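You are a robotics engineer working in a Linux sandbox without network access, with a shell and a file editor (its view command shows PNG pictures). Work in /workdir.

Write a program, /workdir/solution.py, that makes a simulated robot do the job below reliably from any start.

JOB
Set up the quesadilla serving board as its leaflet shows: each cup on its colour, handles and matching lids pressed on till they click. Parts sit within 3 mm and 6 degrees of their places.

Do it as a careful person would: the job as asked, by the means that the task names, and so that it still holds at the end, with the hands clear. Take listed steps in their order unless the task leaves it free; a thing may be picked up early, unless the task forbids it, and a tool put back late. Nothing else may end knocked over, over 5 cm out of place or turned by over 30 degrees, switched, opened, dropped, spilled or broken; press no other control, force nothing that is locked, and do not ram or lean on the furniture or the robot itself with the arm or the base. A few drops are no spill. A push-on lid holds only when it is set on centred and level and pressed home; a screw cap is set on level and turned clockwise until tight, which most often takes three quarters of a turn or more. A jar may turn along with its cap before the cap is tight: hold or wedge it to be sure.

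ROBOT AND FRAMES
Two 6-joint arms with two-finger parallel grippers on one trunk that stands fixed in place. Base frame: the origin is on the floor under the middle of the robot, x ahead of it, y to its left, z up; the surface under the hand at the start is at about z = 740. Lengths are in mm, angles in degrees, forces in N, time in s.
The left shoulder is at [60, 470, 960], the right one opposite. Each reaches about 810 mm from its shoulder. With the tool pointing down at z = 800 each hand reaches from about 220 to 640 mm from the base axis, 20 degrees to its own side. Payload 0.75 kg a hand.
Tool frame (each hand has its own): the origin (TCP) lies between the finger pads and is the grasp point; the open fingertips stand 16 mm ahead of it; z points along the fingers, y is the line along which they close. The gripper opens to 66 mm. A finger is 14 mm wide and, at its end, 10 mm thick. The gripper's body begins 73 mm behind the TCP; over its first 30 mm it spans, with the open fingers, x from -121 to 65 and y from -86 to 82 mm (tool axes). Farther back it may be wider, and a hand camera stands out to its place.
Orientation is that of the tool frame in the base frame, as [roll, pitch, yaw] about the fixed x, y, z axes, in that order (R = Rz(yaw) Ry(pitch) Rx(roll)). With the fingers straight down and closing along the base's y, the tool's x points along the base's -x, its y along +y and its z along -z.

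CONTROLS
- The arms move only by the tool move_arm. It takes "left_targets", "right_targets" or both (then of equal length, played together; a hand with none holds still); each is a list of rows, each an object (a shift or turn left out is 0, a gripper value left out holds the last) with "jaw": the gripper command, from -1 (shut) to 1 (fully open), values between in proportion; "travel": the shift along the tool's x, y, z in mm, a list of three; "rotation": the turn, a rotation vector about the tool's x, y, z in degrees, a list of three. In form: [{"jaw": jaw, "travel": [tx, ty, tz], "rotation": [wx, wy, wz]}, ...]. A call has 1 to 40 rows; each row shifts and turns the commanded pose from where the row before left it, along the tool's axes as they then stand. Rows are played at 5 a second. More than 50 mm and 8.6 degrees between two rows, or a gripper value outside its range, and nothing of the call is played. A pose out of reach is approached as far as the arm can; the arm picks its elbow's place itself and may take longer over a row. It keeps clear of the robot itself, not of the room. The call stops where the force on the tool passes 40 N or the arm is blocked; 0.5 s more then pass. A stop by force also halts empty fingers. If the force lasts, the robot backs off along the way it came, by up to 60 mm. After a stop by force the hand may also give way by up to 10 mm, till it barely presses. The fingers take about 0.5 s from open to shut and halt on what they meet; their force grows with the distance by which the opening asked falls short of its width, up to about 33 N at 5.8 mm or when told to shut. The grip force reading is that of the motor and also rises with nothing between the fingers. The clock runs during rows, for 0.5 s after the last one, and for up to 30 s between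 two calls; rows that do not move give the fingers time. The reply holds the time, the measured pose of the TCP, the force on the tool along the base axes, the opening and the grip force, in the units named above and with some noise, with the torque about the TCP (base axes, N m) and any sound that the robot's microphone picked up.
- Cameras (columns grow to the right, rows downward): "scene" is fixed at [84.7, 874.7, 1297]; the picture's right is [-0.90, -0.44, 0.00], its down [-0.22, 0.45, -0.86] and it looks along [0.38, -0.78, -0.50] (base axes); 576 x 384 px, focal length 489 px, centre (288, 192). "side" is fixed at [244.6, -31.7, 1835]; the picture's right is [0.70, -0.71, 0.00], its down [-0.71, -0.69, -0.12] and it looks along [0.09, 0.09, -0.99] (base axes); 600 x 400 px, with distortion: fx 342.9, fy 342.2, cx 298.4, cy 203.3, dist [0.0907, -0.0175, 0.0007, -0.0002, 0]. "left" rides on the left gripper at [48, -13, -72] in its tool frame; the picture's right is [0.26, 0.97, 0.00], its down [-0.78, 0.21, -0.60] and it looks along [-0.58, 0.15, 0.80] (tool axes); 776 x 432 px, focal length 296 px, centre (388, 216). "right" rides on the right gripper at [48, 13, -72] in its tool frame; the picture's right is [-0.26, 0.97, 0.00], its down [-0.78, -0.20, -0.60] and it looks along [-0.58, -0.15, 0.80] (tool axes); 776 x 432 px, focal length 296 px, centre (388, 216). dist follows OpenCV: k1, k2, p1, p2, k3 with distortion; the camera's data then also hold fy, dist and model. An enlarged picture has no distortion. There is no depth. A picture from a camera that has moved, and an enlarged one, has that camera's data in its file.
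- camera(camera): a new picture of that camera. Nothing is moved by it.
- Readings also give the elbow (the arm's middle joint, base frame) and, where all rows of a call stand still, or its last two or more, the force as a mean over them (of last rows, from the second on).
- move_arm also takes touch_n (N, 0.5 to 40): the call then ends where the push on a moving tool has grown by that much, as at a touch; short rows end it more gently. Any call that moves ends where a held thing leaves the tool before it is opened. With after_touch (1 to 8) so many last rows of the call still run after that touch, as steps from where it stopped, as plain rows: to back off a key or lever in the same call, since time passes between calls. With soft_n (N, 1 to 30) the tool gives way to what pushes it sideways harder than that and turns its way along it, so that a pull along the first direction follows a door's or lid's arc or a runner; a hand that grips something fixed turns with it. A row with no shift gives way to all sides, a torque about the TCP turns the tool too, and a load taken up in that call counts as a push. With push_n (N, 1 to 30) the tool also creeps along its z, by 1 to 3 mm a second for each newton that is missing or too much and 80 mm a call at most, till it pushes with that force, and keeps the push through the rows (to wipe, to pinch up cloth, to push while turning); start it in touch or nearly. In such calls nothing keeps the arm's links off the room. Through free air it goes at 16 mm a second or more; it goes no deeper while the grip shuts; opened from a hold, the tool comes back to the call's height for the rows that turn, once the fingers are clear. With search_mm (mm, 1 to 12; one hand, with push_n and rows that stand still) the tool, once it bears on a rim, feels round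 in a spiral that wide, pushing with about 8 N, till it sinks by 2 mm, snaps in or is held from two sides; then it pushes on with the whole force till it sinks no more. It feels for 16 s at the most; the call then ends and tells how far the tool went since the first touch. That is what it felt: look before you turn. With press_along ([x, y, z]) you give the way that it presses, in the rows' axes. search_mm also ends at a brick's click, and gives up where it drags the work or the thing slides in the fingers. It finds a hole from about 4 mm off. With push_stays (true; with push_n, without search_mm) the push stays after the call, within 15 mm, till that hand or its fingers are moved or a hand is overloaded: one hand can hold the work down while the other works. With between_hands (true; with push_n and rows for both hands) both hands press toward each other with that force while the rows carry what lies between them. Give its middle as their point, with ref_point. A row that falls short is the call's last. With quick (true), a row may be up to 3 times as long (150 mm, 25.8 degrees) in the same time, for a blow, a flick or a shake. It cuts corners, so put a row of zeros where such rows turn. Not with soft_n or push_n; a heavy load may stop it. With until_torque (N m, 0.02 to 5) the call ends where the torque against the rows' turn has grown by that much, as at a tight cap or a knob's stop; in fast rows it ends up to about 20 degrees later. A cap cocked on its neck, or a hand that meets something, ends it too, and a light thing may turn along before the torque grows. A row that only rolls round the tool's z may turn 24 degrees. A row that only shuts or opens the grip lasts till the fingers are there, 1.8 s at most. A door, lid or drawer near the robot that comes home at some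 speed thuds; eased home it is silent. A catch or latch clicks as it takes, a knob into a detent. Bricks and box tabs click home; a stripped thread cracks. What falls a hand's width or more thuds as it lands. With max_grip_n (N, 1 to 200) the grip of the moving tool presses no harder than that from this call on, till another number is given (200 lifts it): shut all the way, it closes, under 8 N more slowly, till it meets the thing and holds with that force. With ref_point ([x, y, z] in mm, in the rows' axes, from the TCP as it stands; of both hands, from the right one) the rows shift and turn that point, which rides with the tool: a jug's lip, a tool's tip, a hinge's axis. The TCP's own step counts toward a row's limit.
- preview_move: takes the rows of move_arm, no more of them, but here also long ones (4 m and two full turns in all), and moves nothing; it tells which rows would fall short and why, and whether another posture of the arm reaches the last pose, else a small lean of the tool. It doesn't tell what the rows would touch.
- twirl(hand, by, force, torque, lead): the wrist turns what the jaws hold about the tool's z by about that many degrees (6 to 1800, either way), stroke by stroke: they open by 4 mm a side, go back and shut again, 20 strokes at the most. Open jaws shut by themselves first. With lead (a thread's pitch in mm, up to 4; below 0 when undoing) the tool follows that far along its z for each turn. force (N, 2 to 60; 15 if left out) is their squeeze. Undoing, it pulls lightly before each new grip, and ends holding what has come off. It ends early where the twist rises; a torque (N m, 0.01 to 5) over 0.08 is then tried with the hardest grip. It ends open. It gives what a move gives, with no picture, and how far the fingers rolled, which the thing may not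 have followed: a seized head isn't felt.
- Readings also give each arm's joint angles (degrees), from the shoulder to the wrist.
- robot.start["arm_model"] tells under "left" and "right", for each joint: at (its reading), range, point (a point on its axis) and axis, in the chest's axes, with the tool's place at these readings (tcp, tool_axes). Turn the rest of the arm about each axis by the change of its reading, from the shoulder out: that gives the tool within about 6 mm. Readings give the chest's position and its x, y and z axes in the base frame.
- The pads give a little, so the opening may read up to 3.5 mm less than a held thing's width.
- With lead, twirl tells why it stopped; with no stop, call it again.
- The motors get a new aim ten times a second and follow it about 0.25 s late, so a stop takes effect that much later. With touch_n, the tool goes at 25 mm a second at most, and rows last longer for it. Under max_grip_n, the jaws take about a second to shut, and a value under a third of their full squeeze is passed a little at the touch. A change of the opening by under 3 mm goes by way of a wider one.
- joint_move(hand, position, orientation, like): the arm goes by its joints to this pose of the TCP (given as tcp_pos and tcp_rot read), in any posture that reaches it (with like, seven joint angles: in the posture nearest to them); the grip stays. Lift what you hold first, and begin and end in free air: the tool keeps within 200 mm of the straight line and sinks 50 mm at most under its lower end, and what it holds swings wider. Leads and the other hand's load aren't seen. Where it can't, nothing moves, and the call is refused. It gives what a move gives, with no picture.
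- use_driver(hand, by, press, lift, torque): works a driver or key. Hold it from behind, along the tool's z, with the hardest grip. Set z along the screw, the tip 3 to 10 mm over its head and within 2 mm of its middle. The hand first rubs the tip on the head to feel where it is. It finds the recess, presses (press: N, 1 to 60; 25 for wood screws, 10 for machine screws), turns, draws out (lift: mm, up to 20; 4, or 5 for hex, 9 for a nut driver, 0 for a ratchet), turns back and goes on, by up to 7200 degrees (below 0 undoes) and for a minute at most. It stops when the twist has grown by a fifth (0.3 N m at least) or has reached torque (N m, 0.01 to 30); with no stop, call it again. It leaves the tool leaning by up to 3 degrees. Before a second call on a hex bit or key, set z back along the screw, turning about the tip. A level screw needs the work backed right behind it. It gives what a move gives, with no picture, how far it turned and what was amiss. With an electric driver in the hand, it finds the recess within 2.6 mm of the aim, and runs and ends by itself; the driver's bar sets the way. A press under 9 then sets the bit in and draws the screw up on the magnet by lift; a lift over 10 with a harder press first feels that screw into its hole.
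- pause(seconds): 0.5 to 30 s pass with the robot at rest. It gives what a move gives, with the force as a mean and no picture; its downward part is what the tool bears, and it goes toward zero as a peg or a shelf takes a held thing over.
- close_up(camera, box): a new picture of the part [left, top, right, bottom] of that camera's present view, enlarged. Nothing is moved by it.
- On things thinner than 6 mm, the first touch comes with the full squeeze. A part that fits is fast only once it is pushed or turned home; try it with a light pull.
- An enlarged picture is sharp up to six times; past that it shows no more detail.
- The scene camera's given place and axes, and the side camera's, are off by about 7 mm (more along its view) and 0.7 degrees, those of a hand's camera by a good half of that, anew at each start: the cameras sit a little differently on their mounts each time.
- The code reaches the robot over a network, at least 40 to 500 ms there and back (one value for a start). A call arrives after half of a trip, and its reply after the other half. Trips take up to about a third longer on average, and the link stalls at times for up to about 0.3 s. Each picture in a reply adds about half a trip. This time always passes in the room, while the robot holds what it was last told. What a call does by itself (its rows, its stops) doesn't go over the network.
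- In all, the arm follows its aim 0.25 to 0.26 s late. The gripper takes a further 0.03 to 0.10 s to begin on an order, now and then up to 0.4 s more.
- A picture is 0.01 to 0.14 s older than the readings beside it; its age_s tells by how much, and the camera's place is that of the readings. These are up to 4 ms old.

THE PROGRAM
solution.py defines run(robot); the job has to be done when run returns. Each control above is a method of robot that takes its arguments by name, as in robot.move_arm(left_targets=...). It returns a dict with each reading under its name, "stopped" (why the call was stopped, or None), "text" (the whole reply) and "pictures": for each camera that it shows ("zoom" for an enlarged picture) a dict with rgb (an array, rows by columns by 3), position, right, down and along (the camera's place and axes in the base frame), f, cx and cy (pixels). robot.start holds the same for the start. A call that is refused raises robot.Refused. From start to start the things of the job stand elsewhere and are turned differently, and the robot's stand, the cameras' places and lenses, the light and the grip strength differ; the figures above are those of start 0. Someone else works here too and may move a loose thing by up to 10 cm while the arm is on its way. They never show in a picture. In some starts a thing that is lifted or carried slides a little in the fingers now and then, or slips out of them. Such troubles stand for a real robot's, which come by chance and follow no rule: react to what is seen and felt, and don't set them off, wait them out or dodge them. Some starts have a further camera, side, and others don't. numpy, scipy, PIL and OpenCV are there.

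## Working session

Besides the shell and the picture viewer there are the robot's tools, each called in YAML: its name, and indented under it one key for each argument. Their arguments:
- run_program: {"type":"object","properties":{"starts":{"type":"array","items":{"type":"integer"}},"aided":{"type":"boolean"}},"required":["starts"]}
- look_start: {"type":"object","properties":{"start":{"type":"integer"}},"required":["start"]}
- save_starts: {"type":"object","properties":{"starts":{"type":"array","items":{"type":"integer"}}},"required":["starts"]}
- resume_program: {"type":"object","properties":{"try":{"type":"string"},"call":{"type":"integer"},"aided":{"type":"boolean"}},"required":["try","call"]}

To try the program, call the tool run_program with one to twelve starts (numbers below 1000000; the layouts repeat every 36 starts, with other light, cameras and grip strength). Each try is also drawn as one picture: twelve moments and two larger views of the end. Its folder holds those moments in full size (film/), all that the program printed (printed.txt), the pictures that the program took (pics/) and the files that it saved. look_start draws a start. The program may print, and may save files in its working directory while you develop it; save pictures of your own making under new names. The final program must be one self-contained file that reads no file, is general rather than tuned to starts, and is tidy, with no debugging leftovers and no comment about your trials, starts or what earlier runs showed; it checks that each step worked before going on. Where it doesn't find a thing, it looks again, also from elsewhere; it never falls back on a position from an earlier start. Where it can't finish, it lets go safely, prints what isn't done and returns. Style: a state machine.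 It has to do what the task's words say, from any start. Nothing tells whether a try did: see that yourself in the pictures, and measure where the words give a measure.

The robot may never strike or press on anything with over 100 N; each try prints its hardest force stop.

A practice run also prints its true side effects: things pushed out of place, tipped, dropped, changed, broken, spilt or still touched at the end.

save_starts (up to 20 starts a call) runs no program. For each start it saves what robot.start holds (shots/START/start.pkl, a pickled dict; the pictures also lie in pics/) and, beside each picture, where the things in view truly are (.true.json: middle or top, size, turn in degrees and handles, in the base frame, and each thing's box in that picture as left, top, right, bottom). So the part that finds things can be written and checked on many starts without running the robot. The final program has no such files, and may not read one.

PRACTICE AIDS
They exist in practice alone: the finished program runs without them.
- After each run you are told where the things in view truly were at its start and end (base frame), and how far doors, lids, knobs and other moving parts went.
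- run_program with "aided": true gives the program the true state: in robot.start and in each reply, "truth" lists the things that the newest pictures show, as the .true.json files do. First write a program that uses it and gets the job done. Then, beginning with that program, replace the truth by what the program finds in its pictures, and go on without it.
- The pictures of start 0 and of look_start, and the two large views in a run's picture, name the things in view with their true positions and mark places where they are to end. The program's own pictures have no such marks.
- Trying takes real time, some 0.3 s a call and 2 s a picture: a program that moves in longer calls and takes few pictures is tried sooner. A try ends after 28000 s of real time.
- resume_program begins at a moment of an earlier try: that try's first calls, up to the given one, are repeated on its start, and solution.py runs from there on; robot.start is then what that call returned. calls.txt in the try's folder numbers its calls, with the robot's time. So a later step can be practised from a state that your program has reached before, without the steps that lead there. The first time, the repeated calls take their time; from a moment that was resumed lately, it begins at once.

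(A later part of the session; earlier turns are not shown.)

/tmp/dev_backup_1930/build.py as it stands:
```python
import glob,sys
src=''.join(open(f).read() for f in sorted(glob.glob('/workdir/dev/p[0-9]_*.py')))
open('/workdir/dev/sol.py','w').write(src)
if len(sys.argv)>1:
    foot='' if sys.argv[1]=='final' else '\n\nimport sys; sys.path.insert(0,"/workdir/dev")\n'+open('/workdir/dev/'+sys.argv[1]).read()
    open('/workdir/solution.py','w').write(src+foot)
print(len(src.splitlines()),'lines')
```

```bash
cd /workdir/dev; cat p7_job.py
```

```text
# ---------------------------------------------------------------- the job

State = enum.Enum("State", "CALIBRATE SURVEY CHOOSE SEARCH APPROACH GRASP SHOW ALIGN INSERT RELEASE SQUARE WITHDRAW CHECK "
                           "RECOVER SET_ASIDE INSPECT FINISH DONE")
TRIES, SETBACKS = 8, 60
GIVES = (0.0, 3.0)
CALIBRATION_SIGHTS = ((230, -50, 5), (220, 0, 35), (200, 100, 15), (210, 45, 28), (190, 10, 12))
SURVEY_SIGHTS = ((620, 70, 0), (640, 270, 0), (480, 290, 0), (330, 270, 0), (430, 250, 90))


class Job:
    """The state machine. Each state is a method that returns the next state."""

    def __init__(self, robot):
        self.robot, self.world = robot, World()
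        self.arms = {hand: Arm(robot, hand) for hand in HANDS}
        self.arm = self.arms["right"]
        self.seats = [Seat(kind, local, self.world.board, kind.depth, n)
                      for n, step in enumerate(LEAFLET_STEPS) for kind, local in step]
        self.pictures, self.hints, self.unchecked, self.loosened = [], [], [], set()
        self.goal = self.seat = self.origin = self.part = self.carry = self.aim = self.witness = None
        self.calibrated = self.touched = False
        self.setbacks = self.inspections = self.shows = 0
        self.failed = None

    def run(self):
        state = State.CALIBRATE
        while state is not State.DONE:
            try:
                state = self.step(state)
            except (Trouble, self.robot.Refused) as trouble:
                print(f"{state.name}: {trouble}")
                self.setbacks, self.failed = self.setbacks + 1, state
                state = State.DONE if state is State.FINISH else State.RECOVER if self.setbacks < SETBACKS else State.FINISH

    def step(self, state):
        return getattr(self, state.name.lower())()

    # ---- looking

    def use(self, hand):
        """Makes room for one arm by parking the other."""
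        if self.arm.hand != hand:
            try:
                self.arm.travel(parked(self.arm.hand))
            finally:
                self.switch()
        return self.arm

    def switch(self):
        """Goes on with the other arm, and leaves this one where it is."""
        other = self.arms[OTHER[self.arm.hand]]
        other.take({**self.arm.reply, "text": ""})
        other.lose_command()
        self.arm = other

    def peer(self, point, distance, yaw=0.0, lean=0.0):
        """A view of a point from the hand in use, if it can reach a place for that."""
        arm = self.arm
        T = peering(arm.hand, point, distance, yaw, lean)
        if T is None:
            return None
        arm.travel(T, None if arm.load else WIDE_OPEN)
        view = arm.look()
        view.blockers += [(arm.load.kind.shape, arm.load.T)] if arm.load else []
        return view

    def lose(self, thing):
        """Gives up what is known of a thing's place, and looks there first."""
        self.hints.insert(0, thing.T[:3, 3])
        if thing is self.world.board:
            self.world.board_yaw = yaw_of(thing.T)
        seats = (self.origin, self.seat) if thing is self.arm.load else (Seat(thing.kind, thing.local, thing.carrier),)
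        thing.haunts = [seat for seat in seats if seat.carrier]
        thing.carrier = thing.local = None

    def refit(self, thing, views, shifted, turned):
        """Corrects the pose of a thing on the table by some views, or finds that it has gone."""
        fit = self.world.fit_standing(views, thing, thing.T, shifted, turned)
        if fit.support > FOUND:
            thing.put(fit.T)
        elif shifted > 2 or fit.seen > 30:
            self.world.mistaken.append((thing.kind, thing.T))
            self.lose(thing)
            raise Trouble(f"the {thing.kind.title} is not where it was")

    def fit_load(self, views, slide, pivot=0.0):
        """How the held part sits between the fingers, if it may have slid by about so much and pivoted.
        A spoon may also have spun on its stem, which doesn't matter till it stands."""
        part, pads = self.arm.load, views[0].tool @ PADS
        T = pads @ turn(1, pivot) @ inv(PADS) @ clamped(self.carry.held, inv(part.local))
        rock = 0.8 if part.kind.round else 0.5
        spread = about(pads, T, [slide, 0.4, slide, rock, 1.4 * slide, rock])
        spread[5] *= not part.kind.round
        if part.kind is not SPOON:
            return self.world.fit(views, part, T, spread)
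        fit = self.world.fit(views, part, T, np.c_[spread, (0, 0, 0, 0, 0, 6)])
        fit.T = fit.T @ turn(2, -offset(T, fit.T)[5])
        return fit

    def refit_load(self, view):
        """Corrects the held part's pose. Only of a handle or a divider can one view tell how it has slid."""
        part = self.arm.load
        if part.kind is QUESADILLA:
            if likeness(self.witness, view, self.witness.tool @ part.local) < 0.95 - 0.12 * self.shows:
                raise Trouble("the quesadilla seems to have moved in the fingers")
            return
        near, far = self.fit_load([view], 1.0), self.fit_load([view], 5.0)
        vague = part.kind not in (HANDLE, DIVIDER)
        fit = far if far.support > max(near.support + 0.1 + 0.15 * vague * self.shows, 0.5) else near
        if vague and moved(part.kind.shape, near.T, fit.T) > 2 or fit.support < 0.4 - 0.15 * self.shows:
            raise Trouble(f"the {part.kind.title} seems to have moved in the fingers")
        if fit.support > 0.35:
            part.put(fit.T, self.arm)

    # ---- finding the things

    def calibrate(self):
        """Finds the board and, by views of it from many sides, where each hand truly is."""
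        self.pictures, sightings, board = [], [], None
        for hand in HANDS:
            arm, side = self.use(hand), SIDE[hand]
            first = (400, (40, 160, -80)[self.setbacks % 3], BOARD_Z) if board is None else board[:3, 3]
            for yaw in (45, -20, 90):
                if self.peer(first, 320, yaw * side, 14) and arm.calibration.fit_mount(arm.picture, round(arm.opening)):
                    break
            view = arm.calibration.view(arm.picture, fingers(round(arm.opening)))
            if board is None:
                board = sweep_board(view, Plan(200, 640, -340, 340, 3.0), np.arange(0, 360, 4), BOARD.shape.marks)[0][1]
            board = self.sight_board(view, board, sightings)
            for x, y, yaw in SURVEY_SIGHTS:
                point = (x, board[1, 3] + y * side - 40 * (side < 0), TABLE_Z)
                if self.peer(point, 300, yaw * side - heading(hand, point), 8 * (x > 600)):
                    self.pictures.append((arm, arm.picture))
        self.world.board.put(board)
        self.calibrated = True
        return State.SURVEY

    def sight_board(self, view, board, sightings):
        """Adds the sightings of the arm in use, beginning with the given view; returns the board's pose."""
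        arm, count, misses = self.arm, 0, 0
        for sight in (None,) + CALIBRATION_SIGHTS:
            view = self.peer(board[:3, 3], sight[0], sight[1] * SIDE[arm.hand], sight[2]) if sight else view
            if view:
                self.pictures.append((arm, arm.picture))
                spread = np.array([8, 8, 8, 2.5, 2.5, 2.5]) * (0.4 if count else 1)
                fit = track([view], BOARD.shape, board, about(view.tool, board, spread))
                if fit.support < 0.6:
                    misses += 1
                else:
                    sightings.append(Sighting(arm.calibration, view, fit))
                    board, misfit = calibrate([each.calibration for each in self.arms.values()], sightings, board)
                    count += 1
            if misses > 1 or count and misfit.max() > 3:
                raise Trouble("the views of the board do not agree")
        if count < 3:
            raise Trouble(f"the {arm.hand} hand sees too little of the board")
        return board

    def survey(self):
        """Finds the parts in the pictures taken so far."""
        views = [arm.calibration.view(picture, fingers(round(WIDE_OPEN))) for arm, picture in self.pictures]
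        middle = self.world.board.T[1, 3]
        self.hints = self.world.find(views, Plan(220, 780, middle - 540, middle + 440, 3.0), 0.52)
        return State.CHOOSE

    def search(self):
        """Looks for the missing things at the next likely place."""
        x, y = self.hints.pop(0)[:2]
        if not self.arm.load and y * SIDE[self.arm.hand] < (-110 if x < 520 else -30):
            self.use("left" if y > 0 else "right")
        views = [self.peer((x, y, TABLE_Z), 330, yaw, 10) for yaw in (-50, 50)]
        views = [view for view in views if view]
        if views:
            self.world.find(views, Plan(max(x - 260, 200), min(x + 260, 780), y - 260, y + 260, 3.0), 0.46)
        return State.CHOOSE

    def comb(self):
        """Plans a search of the whole table."""
        places = [np.array([x, y]) for x in (370, 600) for y in range(-540, 541, 180)]
        self.world.mistaken = []
        self.hints = sorted(places, key=lambda place: (place[1] * SIDE[self.arm.hand] < 0, abs(place[1])))

    # ---- deciding

    def choose(self):
        """Decides which part goes where next, and by which hand."""
        world = self.world
        if not world.missing():
            self.hints = []
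        if self.hints:
            return State.SEARCH
        if self.arm.load:
            return self.go_on_with_load()
        self.note_pops()
        if self.unchecked and world.board.located:
            return State.CHECK
        due = [seat for seat in self.seats if not seat.part and seat.tries < TRIES and not self.lacks_cup(seat)]
        if not due:
            return State.INSPECT
        due = [seat for seat in due if seat.step == due[0].step]
        seated = [seat.part for seat in self.seats]
        loose = [part for part in world.things(*seated) if any(part.kind is seat.kind for seat in due)]
        ready = [seat for seat in due if any(part.kind is seat.kind for part in loose)]
        if not ready or not world.board.located:
            for seat in due:
                seat.tries += TRIES // 2
            self.comb()
            return State.CHOOSE
        gaps = {seat: [apart(seat.T, part.T) for part in loose] for seat in ready}
        self.goal = goal = max(ready, key=lambda seat: (seat.tries > 0 and min(gaps[seat]) < 12, sum(gaps[seat])))
        loose = [part for part in loose if part.kind is goal.kind]
        loose = [part for part in loose if apart(part.T, goal.T) < 12] or loose
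        for give in GIVES:
            self.part, self.carry, self.seat = plan_move(world, loose, goal, self.stops(goal), give)
            if self.part:
                return State.APPROACH
        raise Trouble(f"no way found to bring a {goal.kind.title} to its place")

    def note_pops(self):
        """A pop means that a pressed part near the hand may have come loose: it is to be pressed again."""
        for place in [place for sound, place in self.arm.sounds if sound == "pop"]:
            for seat in self.seats:
                if seat.kind.clicks and seat.part and seat.part.located and apart(seat.T, place) < 100:
                    self.loosened.add(seat.part)
                    seat.part, seat.tries = None, seat.tries + 1
        self.arm.sounds = []

    def cup_under(self, seat):
        return next(other for other in self.seats if other.kind is CUPS[seat.kind.colour]).part

    def lacks_cup(self, seat):
        return seat.kind.name == "lid" and not self.cup_under(seat)

    def stops(self, goal):
        """Free places where a part can be put down on its way to the goal."""
        kind, board, rack = goal.kind, self.world.board, self.world.rack
        stops = [Seat(kind, local, rack, RACK.height - local[2, 3]) for other, local in RACK_SEATS if other is kind]
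        if kind in (DIVIDER, SPOON, QUESADILLA):
            stops += [seat for seat in self.seats if seat.kind is kind and seat is not goal]
        if kind.colour:
            stops += [Seat(kind, flat(u, v, 0, yaw), board) for u, v in ((-85, -72), (-85, 72), (-40, -72), (-40, 72))
                      for yaw in ((0,) if kind is not HANDLE else (0, 30, -30))]
        return [stop for stop in stops if stop.located and self.world.is_free(Thing(kind), stop.T, stop.carrier)]

    def delivery(self, seat):
        """The grip with which the held part can be brought to a seat."""
        part = self.arm.load
        grip = letting_go(part.kind, inv(part.local))
        for give in GIVES if seat.located else ():
            best = stance(Room(self.world.things(part), give), self.arm.hand, part.kind, seat.T, [grip], True, 2.5)
            if best is not NO_GRIP:
                return best
        return NO_GRIP

    def go_on_with_load(self):
        """Goes on with the held part; if its place can't be reached, it is put down at a stop, or put back."""
        goal, found = self.goal, self.world.board.located
        if not found and goal.tries < TRIES:
            goal.tries += TRIES // 2
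            self.comb()
            return State.CHOOSE
        for seat in ([self.seat] + self.stops(goal) if found and goal.tries < TRIES else []) + [self.origin]:
            grip = self.delivery(seat)
            if grip is not NO_GRIP and goal.tries < 2 * TRIES:
                goal.tries += seat is not self.seat
                self.seat, self.aim = seat, grip.pose @ self.arm.load.local
                return State.SHOW if seat.kind is QUESADILLA and not self.shows else State.ALIGN
        return State.SET_ASIDE

    # ---- taking a part

    def approach(self):
        """Goes over the part, and makes sure of its pose from far and from near."""
        part, arm, grip = self.part, self.use(self.carry.hand), self.carry.grip.pose
        planned, views = part.T, []
        arm.travel(looking(arm.hand, part.kind, part.T @ grip, False), WIDE_OPEN)
        for near in (False, True):
            if near:
                arm.move(looking(arm.hand, part.kind, part.T @ grip, True), 14, rest=2)
            views = views * (part.kind is QUESADILLA) + [arm.look()]
            self.refit(part.carrier or part, views, *((1.5, 1.2) if near else (5, 4)))
            if part.carrier is self.world.board:
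                fit = self.world.fit(views, part, part.T, [2, 2, 0, 0, 0, 0 if part.kind.round else 2])
                part.put(fit.T, part.carrier)
            if apart(part.T, planned) > 12:
                return State.CHOOSE
        return State.GRASP

    def grasp(self):
        arm, part, grip = self.arm, self.part, self.carry.grip
        kind, T = part.kind, part.T @ grip.pose
        self.seat.attempts.append(self.carry)
        arm.move(shift(z=12) @ T @ shift(z=-8), 4, jaws=grip.opening, rest=2)
        if grip.opening < kind.width + 8:
            arm.settle(shift(z=10) @ T @ shift(z=-7), 0.8)
        arm.move(shift(z=5) @ T, 4)
        if (arm.tool - T)[2, 3] < 9.5:
            arm.settle(T, 1.8)
        if (arm.tool - T)[2, 3] < -3:
            arm.move(T, 2, learn=False)
        if norm((arm.tool - T)[:3, 3]) > 5:
            raise Trouble(f"the hand does not get to the {kind.title}")
        arm.set_jaws(0, max_grip_n=kind.squeeze)
        slid = offset(grip.pose, inv(part.T) @ arm.tool)
        if not arm.holds(kind):
            arm.play([{}] * 5)
        if not arm.holds(kind):
            self.lose(part)
            raise Trouble(f"the fingers missed the {kind.title}")
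        sunk = part.carrier.kind.height - part.local[2, 3] if part.carrier else 0.0
        self.origin, self.shows = Seat(kind, part.local, part.carrier, sunk * (sunk > 3)), 0
        arm.load, part.carrier, part.local = part, arm, clamped(self.carry.held, nudge(self.carry.held, slid))
        if part in self.loosened and apart(part.T, self.goal.T) < 5:
            arm.move(shift(z=5) @ arm.tool, 2.5, learn=False)
            if arm.press(20) or not arm.sounds:
                self.seat, self.aim = self.goal, inv(self.goal.T) @ self.origin.T
                return State.RELEASE
        arm.lift(45)
        if not arm.holds(kind):
            raise Trouble(f"the {kind.title} has left the fingers")
        return State.CHOOSE

    def show(self):
        """Has the other hand look at the held part from the side and against the wall, to tell how it sits in the fingers."""
        arm, part = self.arm, self.arm.load
        side, hand_shape = SIDE[arm.hand], fingers(round(arm.opening), True)
        place = shift(420, 90 * side, CLEAR_Z + 35)
        poses = [place @ turn(2, yaw) @ inv(part.local) for yaw in range(0, 360, 10)]
        arm.travel(min(poses, key=lambda T: strain(arm.hand, T) - 20 * abs(T[1, 1])))
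        own, point = arm.look(), apply(part.T, (0, 0, part.kind.height / 2))
        self.shows, self.witness = self.shows + 1, own
        self.switch()
        try:
            view = self.peer(point, 280, 90 * side - heading(self.arm.hand, point), 95)
            arm.take({**self.arm.reply, "text": ""})
            tool = arm.tool
        finally:
            self.use(arm.hand)
        if view:
            fit = track([view], hand_shape, tool, [2.5, 1, 2.5, 0.3, 0.5, 0.3])
            view.frame = own.tool @ inv(fit.T if fit.support > FOUND else tool) @ view.frame
            view.blockers.append((fingers(round(arm.opening)), own.tool))
            fit = max((self.fit_load([own, view], 4.0, pivot) for pivot in (0, -15, 15, -30, 30)), key=lambda fit: fit.support)
            if fit.support > 0.35:
                part.local = inv(own.tool) @ fit.T
        return State.CHOOSE

    # ---- placing it

    def target(self):
        """The pose that the part is to have."""
        T = self.seat.T @ self.aim
        if self.seat is self.goal and self.seat.kind.name == "lid":
            T[:2, 3] = self.cup_under(self.seat).T[:2, 3]
        return T

    def above(self, height):
        """The tool's pose that holds the part so high over its place."""
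        return shift(z=height) @ self.target() @ inv(self.arm.load.local)

    def height(self):
        return self.arm.load.T[2, 3] - self.target()[2, 3]

    def sight(self, shifted, turned):
        """Measures the held part and its place in one picture."""
        arm, world = self.arm, self.world
        if not arm.holds(arm.load.kind):
            raise Trouble(f"the {arm.load.kind.title} has left the fingers")
        view = arm.look()
        self.refit_load(view)
        if self.seat.carrier:
            self.refit(self.seat.carrier, [view], shifted, turned)
        if self.seat is self.goal and self.seat.kind.name == "lid":
            cup = self.cup_under(self.seat)
            fit = world.fit([view], cup, cup.T, [0.7, 0.7, 0, 0, 0, 0])
            if fit.support > FOUND and fit.seen > 15:
                cup.put(fit.T, world.board)

    def align(self):
        """Carries the part over its place and brings it in line with it."""
        arm, depth = self.arm, self.seat.depth
        top = max(apply(thing.T, thing.kind.shape.corners)[:, 2].max() for thing in self.world.things(arm.load))
        arm.travel(self.above(max(top + 8 - self.target()[2, 3], depth + 26)))
        self.sight(3, 2)
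        arm.move(self.above(depth + 11), 8)
        self.sight(1, 0.6)
        if self.height() > depth + 22:
            raise Trouble(f"something holds up the {arm.load.kind.title}")
        arm.move(self.above(depth + 6), 3)
        return State.INSERT

    def insert(self):
        """Lowers the part into its place and, if it is of that sort, presses it home."""
        kind = self.seat.kind
        if self.seat is self.goal and kind.clicks:
            self.press_on()
        elif self.seat.depth and kind is not QUESADILLA:
            self.push_in()
        else:
            self.set_down()
        T = self.arm.load.T
        if not self.arm.clicked() and not (-9 < self.height() < 4 and apart(T, self.target()) < 6 and lean_of(T) < 9):
            raise Trouble(f"the {kind.title} does not go down into its place")
        return State.RELEASE

    def enter(self):
        """Lowers the part till it is just in its seat, or rests lightly on the rim."""
        self.arm.settle(self.above(self.seat.depth + 3), 1.0)
        if not self.arm.clicked():
            self.arm.move(self.above(self.seat.depth - 3.5), 1.5, learn=False)

    def feel(self, force):
        return self.arm.press(force, search_mm=3 + min(self.goal.tries, 4) / 2)

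    def push_in(self):
        self.enter()
        self.arm.press(3)
        if self.height() > 4:
            self.feel(7)
            self.sight(1, 0.6)
        if self.seat.kind is SPOON and self.height() < 4:
            aside = (self.target() - self.arm.load.T) @ (0, 0, SPOON.grip_z, 1)
            self.arm.settle(shift(*aside[:2]) @ self.arm.tool, 1.3)

    def press_on(self):
        arm = self.arm
        self.enter()
        clicked = arm.clicked() or self.feel(14)
        if not clicked and self.height() < 3 and apart(arm.load.T, self.target()) < 3:
            clicked = arm.press(22)
        if not clicked:
            raise Trouble(f"the {self.seat.kind.title} did not click")

    def set_down(self):
        arm, depth = self.arm, self.seat.depth
        if depth:
            arm.settle(self.above(depth + 3), 1.3)
        arm.move(self.above(4), 3)
        if depth:
            self.sight(0.7, 0.4)
        arm.settle(self.above(1), 0.9)
        if self.height() > 3.5 and apart(arm.load.T, self.target()) < 3:
            arm.press(3)
        if self.height() > 3.5 and apart(arm.load.T, self.target()) < 3:
            self.feel(6)

    def release(self):
        arm, part, seat = self.arm, self.arm.load, self.seat
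        if part in self.loosened:
            self.loosened.remove(part)
            arm.sounds = []
        arm.set_jaws(letting_go(part.kind, None).opening)
        part.put(self.target(), seat.carrier)
        self.touched = True
        arm.load, self.unchecked = None, [(part, seat)] if seat.carrier is self.world.board else []
        if seat is self.goal and part.kind.clicks:
            seat.part = part
        return State.SQUARE if part.kind is SPOON and seat is self.goal else State.WITHDRAW

    def square(self):
        """Pinches a standing spoon's dish for a moment, which turns it the right way."""
        arm, T = self.arm, self.target() @ shift(z=DISH_Z - SPOON.grip_z) @ self.carry.held
        arm.lift(DISH_Z - SPOON.grip_z + 8)
        arm.settle(T, 1.3)
        arm.set_jaws(0, max_grip_n=10)
        arm.set_jaws(letting_go(SPOON, None).opening)
        return State.WITHDRAW

    def withdraw(self):
        arm, T = self.arm, self.arm.tool
        arm.lift(32)
        arm.move(looking(arm.hand, self.seat.kind, T, False), 15, jaws=WIDE_OPEN, rest=2, learn=False)
        return State.CHOOSE

    # ---- checking

    def check(self):
        """Looks whether parts of one sort have stayed where they were put."""
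        kind = self.unchecked[0][0].kind
        checked = [(part, seat) for part, seat in self.unchecked if part.kind is kind]
        views = self.views_of([part for part, _ in checked])
        self.unchecked = [pair for pair in self.unchecked if pair not in checked]
        for part, seat in checked:
            seen = self.measure(views, part)
            if kind.clicks and seat.part:
                continue
            if seat.step is not None and (seat is self.goal or seat.part):
                seat.part = part if seen and self.is_in_place(part, seat) else None
                seat.tries += not seat.part
            if not seen:
                print(f"A {kind.title} has not stayed where it was put.")
                self.lose(part)
        return State.CHOOSE

    def views_of(self, parts):
        """Views of parts on the board, each brought in line with the board."""
        board, kind, views = self.world.board, parts[0].kind, []
        point = np.mean([apply(part.T, (0, 0, kind.height / 2)) for part in parts], 0)
        near = len(parts) == 1 and norm(self.arm.tool[:3, 3] - point) < 140
        if not near and point[1] * SIDE[self.arm.hand] < -120:
            self.use("left" if point[1] > 0 else "right")
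        across = (yaw_of(board.T) - heading(self.arm.hand, point) + 90) % 180 - 90
        closely = {SPOON: [None, (170, across)], QUESADILLA: [(170, across), (210, 0)]}.get(kind, [None])
        for sight in closely if near else [(220, across), (270, 0)]:
            view = self.peer(point, *sight) if sight else self.arm.look()
            if view:
                self.refit(board, [view], 2, 1)
                views.append((view, inv(board.T) @ view.frame))
        for view, frame in views:
            view.frame = board.T @ frame
        return [view for view, _ in views]

    def measure(self, views, part):
        """Corrects the pose of a part on the board; tells whether it is there, as far as the views show."""
        fit, wide = (self.world.fit(views, part, part.T, scale * np.array(PLAY[part.kind.name])) for scale in (1, 3))
        fit = wide if wide.support > fit.support + 0.12 else fit
        if fit.seen < 10:
            return True
        if fit.support > FOUND:
            part.put(fit.T, self.world.board)
        return fit.support > 0.35

    def is_in_place(self, part, seat):
        """Whether a part is within its bounds; one with much play has to be well within them at first."""
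        kind = part.kind
        bound = 2.9 if kind is not QUESADILLA or seat.tries > 3 else 2.5 if seat.part else 2.2
        points = [(0, 0, 0), (0, 0, kind.height / 2)]
        away = np.linalg.norm(apply(part.local, points) - apply(seat.local, points), axis=1).max()
        turned = min(norm(offset(seat.local @ turn(2, yaw), part.local)[3:]) for yaw in (0, 180))
        return away < bound + kind.round and (lean_of(part.local) if kind.round else turned) < 2 * bound

    def recover(self):
        """After a setback: gets the hand clear, and notes a part that it has lost."""
        arm, part = self.arm, self.arm.load
        if self.goal:
            self.goal.tries += 1
        arm.play([{}] * 2)
        if part and part.kind.clicks and arm.clicked():
            return State.RELEASE
        if part and not arm.holds(part.kind):
            self.lose(part)
            arm.load = None
        if not arm.load and arm.opening < WIDE_OPEN - 8:
            arm.set_jaws(arm.opening + 8)
        arm.anchored = False
        if arm.tool[2, 3] < CLEAR_Z + 20:
            arm.lift(40)
        if arm.load and self.failed in (State.ALIGN, State.INSERT):
            return State.SHOW
        return State.CHOOSE if self.calibrated else State.CALIBRATE

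    def set_aside(self):
        """Stands the held part on a free spot of the table."""
        arm, part = self.arm, self.arm.load
        room, grip = Room(self.world.things(part), GIVES[-1]), letting_go(part.kind, inv(part.local))
        spots = [flat(x, y, TABLE_Z, yaw) for x in (300, 400, 500) for y in range(-200, 451, 50) for yaw in range(0, 360, 45)]
        poses = [spot @ grip.pose for spot in spots if self.world.is_free(part, spot)]
        arm.travel(shift(z=12) @ min(poses, key=lambda T: strain(arm.hand, T) + room.crowding(T, WIDE_OPEN)))
        arm.press(3)
        arm.set_jaws(grip.opening)
        self.lose(part)
        arm.load = None
        arm.lift(60)
        return State.CHOOSE

    def inspect(self):
        """Has the parts that stand loosely looked at once more, since placing one may have moved another."""
        self.inspections += 1
        if self.touched and self.inspections < 5:
            self.unchecked = [(seat.part, seat) for seat in self.seats if seat.part and seat.kind in (SPOON, QUESADILLA)]
        self.touched = False
        return State.CHOOSE if self.unchecked and self.world.board.located else State.FINISH

    def finish(self):
        """Puts down what is still held, takes the hands away and tells what isn't done."""
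        for seat in self.seats:
            if not seat.part:
                print(f"Not done: a {seat.kind.title} is not in its place.")
        if self.arm.load:
            self.set_aside()
        self.arm.travel(parked(self.arm.hand))
        return State.DONE


def run(robot):
    Job(robot).run()
```

```bash
cd /workdir/dev; python build.py final; cat x1.py x2.py devlog.py snaps.py lg.sh mo.py t13.py t17.py
```

```text
1916 lines
import rec, devlog
def run(robot):
    robot=rec.Recorder(robot); say=devlog.hook(globals(),robot); J=Job(robot); J.run(); print(robot.n,'calls',round(robot.t))
import rec, devlog, random, os
def run(robot):
    robot=rec.Recorder(robot); say=devlog.hook(globals(),robot); J=Job(robot)
    rng=random.Random(os.getcwd()[-7:]); drops=collections.Counter(); st={'state':None,'pending':None}
    step=Job.step
    def stp(s,state):
        st['state']=state; return step(s,state)
    Job.step=stp
    play=Arm.play
    def p(s,rows,**k):
        part=s.load
        if part and not k and len(rows)>8 and part.kind.name in('cup','quesadilla') and drops[part]<2 and st['state'] in (State.SHOW,State.ALIGN) and rng.random()<(0.5 if st['state'] is State.SHOW else 0.8):
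            drops[part]+=1; J.goal.tries-=1; J.setbacks-=1
            i=rng.randrange(1,len(rows)-5)
            rows=[dict(r) for r in rows[:i+4]]; rows[i]['jaw']=jaw_value(s.opening+12); a=s.load.T
            play(s,rows); play(s,[{'jaw':-1},{}]); s.lose_command()
            say('DROP',part.kind.title,'row',i,'from',a[:3,3],'hand now',s.load.T[:3,3]); st['pending']=part
            return 'the held thing left the tool'
        return play(s,rows,**k)
    Arm.play=p
    search=Job.search
    def se(s):
        part=st['pending']
        if part:
            st['pending']=None; x,y=s.hints[0][:2]
            if y*SIDE[s.arm.hand]<(-110 if x<520 else -30): s.use('left' if y>0 else 'right')
            for yaw in (0,): s.peer((x,y,755),330,yaw,0)
            known=[apply(t.T,(0,0,t.kind.height/2)) for t in s.world.things() if t.kind.name==part.kind.name]+st.setdefault('old',[])
            c=[t for t in robot.truth if part.kind.name in t['name'] and all(norm(np.array(t['centre'])-k)>9 for k in known)]
            say('FELL',c)
            if c:
                p=np.array(c[0]['centre'])
                if c[0]['tilt']>8 or p[2]>772 :
                    p2=p+[rng.uniform(-30,30),rng.uniform(-30,30),0]
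                    for yaw,lean in ((0,0),(80,30),(0,35),(-80,30),(0,-25)): s.peer(p2,250,yaw,lean)
                    say('SCANNED')
                r=search(s)
                if not part.located: st['old'].append(p); s.hints=[]
                return r
        return search(s)
    Job.search=se
    Job.comb=lambda s:None
    J.run(); print(robot.n,'calls',round(robot.t))
"dev only: logging hooks, applied to the solution's globals"
import numpy as np, cv2, os, dbg, types, time, builtins, pickle
np.set_printoptions(suppress=True,precision=1,linewidth=220,floatmode='fixed')
def hook(g,robot,pics=True):
    S=types.SimpleNamespace(**g); Arm,World,Job=g['Arm'],g['World'],g['Job']
    os.makedirs('dbg',exist_ok=True); log=open('log.txt','w'); st={'quiet':0}
    def say(*a): print(robot.n,*a,file=log,flush=True)
    def pr(*a): say('!!',*a); builtins.print(robot.n,*a)
    g['say']=say; g['print']=pr
    follow=Arm.follow
    def f(s,poses,*a,**k):
        try: return follow(s,poses,*a,**k)
        finally:
            T=s.tool; W=poses[-1]
            say('move',s.hand[0],len(poses),W[:3,3],'err',T[:3,3]-W[:3,3],'%.1f'%S.norm(S.rotvec(T@S.inv(W))),'Fz',s.reply[s.hand+'_contact_force'][2],'op',s.opening,sound(s.reply))
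    Arm.follow=f
    def sound(r):
        t=[l for l in r['text'].split('\n') if not l.startswith(('left_','right_','time_s','chest')) and l.strip() and 'joints allow' not in l]
        return ' | '.join(t).replace('; the commanded pose is now the measured one','').replace('tool went since the first touch','went').replace('it sank and bears again, or is held from two sides','sank')[:300]
    play=Arm.play
    def p(s,rows,**k):
        r=play(s,rows,**k)
        if k: say('play',' '.join('%s=%s'%(a,b) for a,b in k.items() if a!='press_along'),s.tool[:3,3],'op',s.opening,'grip',s.reply[s.hand+'_grip_force'],'F',np.array(s.reply[s.hand+'_contact_force']),sound(s.reply))
        return r
    Arm.play=p
    fit=World.fit; cnt=[0]
    def w(s,views,thing,T,sigma,*a,**k):
        r=fit(s,views,thing,T,sigma,*a,**k)
        if st['quiet']: return r
        cnt[0]+=1
        say('fit',cnt[0],thing.kind.title,'sup %.2f seen %.0f share %.2f'%(r.support,r.seen,r.share),'d',S.offset(T,r.T),'at',r.T[:3,3])
        if pics:
            im=np.hstack([dbg.draw(S,v,[(s.shape(thing),r.T,s.blockers(thing,r.T))]+([(S.fingers(round(thing.carrier.opening),True),views[0].tool)] if v is not views[0] and isinstance(thing.carrier,Arm) else [])) for v in views[:2]]); cv2.putText(im,'%d #%d %s %.2f'%(robot.n,cnt[0],thing.kind.title,r.support),(5,425),0,.6,(0,255,0),2)
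            cv2.imwrite('dbg/%03d.jpg'%cnt[0],im)
        return r
    World.fit=w
    track=g['track']
    def tr(views,shape,T,sigma,*a,**k):
        r=track(views,shape,T,sigma,*a,**k)
        if len(shape.corners)==len(S.fingers(10,True).corners): say('fingers sup %.2f seen %.0f'%(r.support,r.seen),S.offset(T,r.T))
        return r
    g['track']=tr
    spot=World.spot
    def sp(s,views,plan,thing,*a):
        st['quiet']+=1
        try: r=spot(s,views,plan,thing,*a)
        finally: st['quiet']-=1
        say('spot',thing.kind.title,' '.join('%.2f(%d,%d,%d)'%(m,T[0,3],T[1,3],S.yaw_of(T)) for m,T in r[:7])); return r
    World.spot=sp
    look=Arm.look; snaps=open('snaps.pkl','wb')
    def lk(s):
        v=look(s); J=st.get('job')
        if J:
            W=J.world; allt=[W.board,W.rack]+W.parts
            pickle.dump(dict(n=robot.n,hand=s.hand,frame=v.frame,tool=v.tool,op=s.opening,state=st['state'],part=allt.index(J.part) if J.part else -1,truth=getattr(robot,'truth',None),cal=(s.calibration.values,s.calibration.mount),
              things=[(t.kind.title,t.T.copy() if t.located else None,'table' if t.carrier is None else 'hand' if isinstance(t.carrier,Arm) else t.carrier.kind.name) for t in allt]),snaps); snaps.flush()
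        return v
    Arm.look=lk
    known={}
    def true_offset(seat):
        T=getattr(robot,'truth',None); T=T['things'] if isinstance(T,dict) else T or []
        for t in T:
            if t['name']=='serving board': known['B']=S.flat(*t['centre'][:2],764,t['yaw'])
        if 'B' not in known or not seat.located: return ''
        B=known['B']; B=B if abs((S.yaw_of(B)-S.yaw_of(seat.carrier.T)+180)%360-180)<90 else B@S.turn(2,180)
        B=S.flat(*B[:3,3],S.yaw_of(B)); P=B@seat.local@S.shift(z=seat.kind.height/2)
        c=[t for t in T if seat.kind.name in t['name'] and S.norm(np.array(t['centre'])-P[:3,3])<25]
        return 'TRUE %s yaw %.0f tilt %s'%(S.apply(S.inv(P),c[0]['centre']),(c[0]['yaw']-S.yaw_of(B)+90)%180-90,c[0]['tilt']) if c else ''
    step=Job.step
    def stp(s,state):
        n=st['state']=state.name; st['job']=s
        if n=='APPROACH': say('=====',s.part.kind.title,'from',s.part.T[:3,3],'to',s.seat.local[:2,3],'' if s.seat is s.goal else 'RELAY',s.carry.hand,'cost %.1f lean %.0f open %.0f'%(s.carry.cost,180-S.lean_of(s.carry.held),s.carry.grip.opening))
        elif n=='RELEASE': say('--',n,'height %.1f'%s.height(),'off',(s.arm.load.T-s.target())[:2,3])
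        elif n!='CHOOSE': say('--',n)
        before=list(s.unchecked); was=s.arm.load and s.arm.load.local
        r=step(s,state)
        if n=='SHOW': say('shown',s.arm.load.kind.title,S.offset(was,s.arm.load.local))
        for part,seat in before if n=='CHECK' else ():
            if (part,seat) not in s.unchecked: say('checked',part.kind.title,min((S.offset(seat.local@S.turn(2,a),part.local) for a in (0,180)),key=lambda e:S.norm(e[3:]) if not part.kind.round else 0) if part.located else 'LOST','ok' if seat.part else 'NOT OK' if seat is s.goal else '-',true_offset(seat))
        return r
    Job.step=stp
    return say
"views of a run with the things as believed then"
import pickle, rec, sol as S, numpy as np
KINDS={k.title:k for k in [S.BOARD,S.RACK,S.HANDLE,S.DIVIDER,S.SPOON,S.QUESADILLA,*S.CUPS.values(),*S.LIDS.values()]}
class Run:
        s.snaps=[]
        with open(path+'/snaps.pkl','rb') as f:
            try:
                while True: s.snaps.append(pickle.load(f))
            except EOFError: pass
        s.calls=[c for c in rec.load(path) if not isinstance(c[2],str)]; s.by={x['n']:x for x in s.snaps}
        s.cal={x['hand']:x['cal'] for x in s.snaps}
    def picture(s,x): return rec.unpack(s.calls[x['n']][2])['pictures'][x['hand']]
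    def view(s,x):
        C=S.Calibration(x['hand']); C.values,C.mount=s.cal[x['hand']] if x['state']=='CALIBRATE' else x['cal']
        return C.view(s.picture(x),S.fingers(round(x['op'])))
    def world(s,x):
        W=S.World(); allt=[W.board,W.rack]+W.parts
        for t,(name,T,c) in zip(allt,x['things']):
            t.carrier=t.local=None
            if T is not None: t.put(T,{'board':W.board,'rack':W.rack}.get(c))
            t.where=c
        return W,allt
#!/bin/bash
# lg.sh RUN [from to]: short log, or the full log between two call numbers
d=$(ls -d /workdir/runs/$1* /tmp/mock/$1 2>/dev/null|head -1)
if [ -z "$2" ]; then grep -e '=====' -e 'play push' -e '!!' -e 'RELEASE' -e heard -e 'out of reach' -e checked -e shown -e 'spot' $d/log.txt | sed -e 's/ | stopped in row . (.* hand)//' -e 's/play push_n=/P/' -e 's/ search_mm=/s/' -e 's/ grip [0-9.]*//' -e 's/the \(left\|right\) went:/went/' -e 's/  */ /g' | cut -c1-170
else awk -v a=$2 -v b=$3 '$1>=a && $1<=b' $d/log.txt | sed 's/  */ /g' | cut -c1-220; fi
import sys,cv2,dbg
d=sys.argv[1]; ids=[int(x) for x in sys.argv[2].split(',')]; cols=int(sys.argv[3]) if len(sys.argv)>3 else 2; s=float(sys.argv[4]) if len(sys.argv)>4 else 1
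dbg.grid([cv2.imread(f'{d}/dbg/{i:03d}.jpg') for i in ids],cols,s=s)
import sys,snaps,numpy as np
R=snaps.Run(sys.argv[1]); name=sys.argv[2]; a,b=int(sys.argv[3]),int(sys.argv[4])
for x in R.snaps:
    if a<=x['n']<=b:
        T=x['truth']; T=T['things'] if isinstance(T,dict) else T or []
        print(x['n'],x['state'],[ (t['centre'],t['yaw'],t['tilt']) for t in T if name in t['name']])
import snaps,numpy as np,sys,sol as S,glob
np.set_printoptions(suppress=True,precision=1,floatmode='fixed')
R=snaps.Run(sys.argv[1])
for x in R.snaps:
    if int(sys.argv[2])<=x['n']<=int(sys.argv[3]):
        T=x['things'][x['part']][1]; c=S.apply(T,(0,0,25.8))
        t=min(x['truth'],key=lambda t:S.norm(np.array(t['centre'])-c))
        print(x['n'],x['state'],x['hand'],'believed',c,'pitch %.1f'%(np.arcsin(T[2,0])/S.RAD),'true',t['centre'],t['tilt'],t['foot_top_z'],'tool',x['tool'][:3,3],'%.1f'%(180-S.lean_of(x['tool'])))
```

```bash
cd /workdir/dev; bash lg.sh 023_start51 | head -120
```

```text
52 spot rack 0.71(387,286,-94) 0.70(387,286,-94) 0.25(361,264,174) 0.21(251,297,85) 0.13(257,319,91)
52 spot handle 0.93(463,-275,2) 0.67(576,41,66) 0.66(576,40,65) 0.56(438,-276,2) 0.51(471,-274,3) 0.35(578,42,65) 0.16(556,0,63)
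52 spot red cup 0.82(608,-124,0) 0.71(608,-124,0) 0.62(608,-124,0) 0.34(540,-366,0) 0.29(539,-365,0) 0.27(540,-366,0) 0.26(536,-366,0)
52 spot white cup 0.80(475,-188,0) 0.29(305,-277,0) 0.26(762,-59,0) 0.19(472,-479,0) 0.16(313,-481,0) 0.14(546,-491,0) 0.13(556,-489,0)
52 spot green cup 0.87(378,-346,0) 0.38(612,-282,0) 0.31(611,-283,0) 0.29(605,-284,0) 0.29(612,-281,0) 0.23(612,-281,0)
52 spot red lid 0.93(543,-372,0) 0.79(543,-372,0) 0.79(543,-373,0) 0.74(543,-373,0) 0.24(775,-153,0)
52 spot white lid 0.93(293,-277,0) 0.24(763,-175,0) 0.23(322,-495,0) 0.21(464,-496,0) 0.19(558,-511,0) 0.18(754,-34,0) 0.12(764,209,0)
52 spot green lid 0.95(615,-281,0) 0.79(615,-281,0) 0.76(615,-281,0) 0.75(615,-281,0) 0.72(615,-281,0)
52 spot quesadilla 0.75(532,321,4) 0.71(644,82,89) 0.66(532,321,4) 0.62(613,172,175) 0.62(510,319,4) 0.61(664,259,88) 0.59(665,253,81)
52 ===== handle from [ 463.3 -275.6 740.3] to [-40.0 -72.0] RELAY right cost 0.9 lean 16 open 32
74 -- RELEASE height -0.6 off [0.9 0.4]
79 checked handle [-0.3 -0.3 -0.0 0.0 -0.0 -0.5] - 
79 ===== handle from [332.5 67.4 763.8] to [143.0 0.0] right cost 0.5 lean 16 open 32
97 P14s3.0 [ 408.4 -113.8 806.7] op 12.7 F [0.2 1.5 3.6] went [0.6, -0.2, -0.9] | heard: snap: sank
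97 -- RELEASE height 0.3 off [ 0.7 -0.1]
102 checked handle [ 0.2 -0.2 -0.0 0.0 0.0 -0.4] ok 
102 ===== handle from [576.5 41.0 740.2] to [-143.0 0.0] left cost 10.8 lean 40 open 54
125 P14s3.0 [397.4 173.3 805.3] op 12.7 F [-4.4 2.8 4.5] went [0.1, -0.6, -0.9] | heard: snap: sank
125 -- RELEASE height 0.8 off [1.0 0.1]
130 checked handle [-0.2 0.1 0.1 0.0 -0.0 0.1] ok 
130 ===== divider from [382.9 227.1 746.1] to [4.0 0.0] left cost 0.3 lean 8 open 18
150 P3 [407.6 24.9 811.8] op 4.7 F [ 2.2 -3.8 3.8] 
151 P7s3.0 [401.4 27.0 808.9] op 4.7 F [-4.4 4.4 -0.2] went [-6.2, 2.2, -3.0]: sank
152 !! INSERT: the divider does not go down into its place
164 shown divider [ 2.6 -0.1 0.4 0.1 -3.8 -0.3]
174 P3 [401.3 26.3 805.2] op 4.7 F [ 0.9 -1.2 2.7] 
174 -- RELEASE height 3.4 off [1.5 0.5]
179 checked divider [-0.9 -0.1 -1.2 -0.0 -0.0 0.1] ok TRUE [-0.1 0.0 0.1] yaw 0 tilt 0
179 ===== divider from [392.7 348.5 746.7] to [-25.0 0.0] left cost 0.0 lean 0 open 18
199 P3 [406.9 54.1 799.0] op 4.7 F [-0.3 0.1 2.9] 
199 -- RELEASE height 1.3 off [-1.2 -0.0]
204 checked divider [-0.2 -0.3 0.2 -0.0 -0.0 -0.0] ok TRUE [-0.6 0.0 0.1] yaw 0 tilt 0
204 ===== divider from [389.3 318.5 746.6] to [-54.0 0.0] left cost 0.0 lean 0 open 18
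224 P3 [408.0 83.2 806.5] op 4.8 F [-1.8 0.4 4.3] 
225 P7s3.0 [403.3 82.6 798.0] op 4.8 F [-0.1 -0.2 4.4] went [-4.7, -0.4, -8.6]: sank
226 -- RELEASE height 1.5 off [-1.8 -0.3]
231 checked divider [-1.0 -0.3 -1.1 -0.0 -0.0 0.0] ok TRUE [-0.1 0.0 0.1] yaw 0 tilt 0
231 ===== divider from [386.1 289.5 746.4] to [-83.0 0.0] left cost 0.0 lean 0 open 18
251 P3 [407.0 112.4 807.4] op 4.9 F [-2.2 1.5 5.4] 
252 P7s3.0 [407.3 112.5 796.3] op 4.9 F [ 0.7 -1.3 5.0] went [0.0, 0.1, -10.8]: sank
253 -- RELEASE height -1.7 off [-0.8 -0.6]
258 checked divider [-0.8 -0.2 -1.1 0.0 0.0 -0.0] ok TRUE [0.4 0.0 0.1] yaw 0 tilt 0
258 ===== divider from [383.9 260.1 746.4] to [-112.0 0.0] left cost 0.0 lean 0 open 18
274 !! ALIGN: the board is not where it was
286 shown divider [ 0.8 -0.3 -0.0 -0.5 -0.6 0.2]
292 spot board 0.38(404,28,-89) 0.17(467,29,-89) 0.16(404,100,-89) 0.11(405,-64,-89) 0.11(395,-52,-89) 0.09(437,42,-100) 0.08(378,28,-88)
300 P3 [390.0 259.5 801.7] op 4.4 F [-3.0 1.6 4.2] 
301 P7s5.0 [382.2 251.8 795.9] op 4.4 F [ 2.5 -6.6 10.1] went [-8.4, -7.6, -5.8]
303 !! INSERT: the rack is not where it was
315 shown divider [ 5.0 -0.5 1.3 -0.5 -7.5 -0.8]
321 spot board 0.16(401,198,-89) 0.14(402,108,-89)
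321 spot rack 0.38(337,284,86) 0.36(362,306,-3) 0.33(359,258,176) 0.28(384,281,-93) 0.15(393,278,-104)
323 P3 [403.2 137.2 810.7] op 5.3 F [ 2.7 -8.1 5.3] 
332 spot board 0.40(403,29,-89) 0.40(403,29,-89) 0.21(403,-22,-89) 0.20(410,64,-88) 0.15(402,180,-90) 0.14(403,123,-94) 0.10(464,187,-91)
332 spot rack 0.48(386,281,-93) 0.40(338,284,86) 0.34(361,259,176) 0.22(363,307,-3) 0.14(382,306,-3)
332 spot divider 
332 !! Not done: a divider is not in its place.
332 !! Not done: a red cup is not in its place.
332 !! Not done: a white cup is not in its place.
332 !! Not done: a green cup is not in its place.
332 !! Not done: a red lid is not in its place.
332 !! Not done: a white lid is not in its place.
332 !! Not done: a green lid is not in its place.
332 !! Not done: a spoon is not in its place.
332 !! Not done: a spoon is not in its place.
332 !! Not done: a spoon is not in its place.
332 !! Not done: a quesadilla is not in its place.
332 !! Not done: a quesadilla is not in its place.
332 !! Not done: a quesadilla is not in its place.
332 !! Not done: a quesadilla is not in its place.
333 !! 333 calls 469
```

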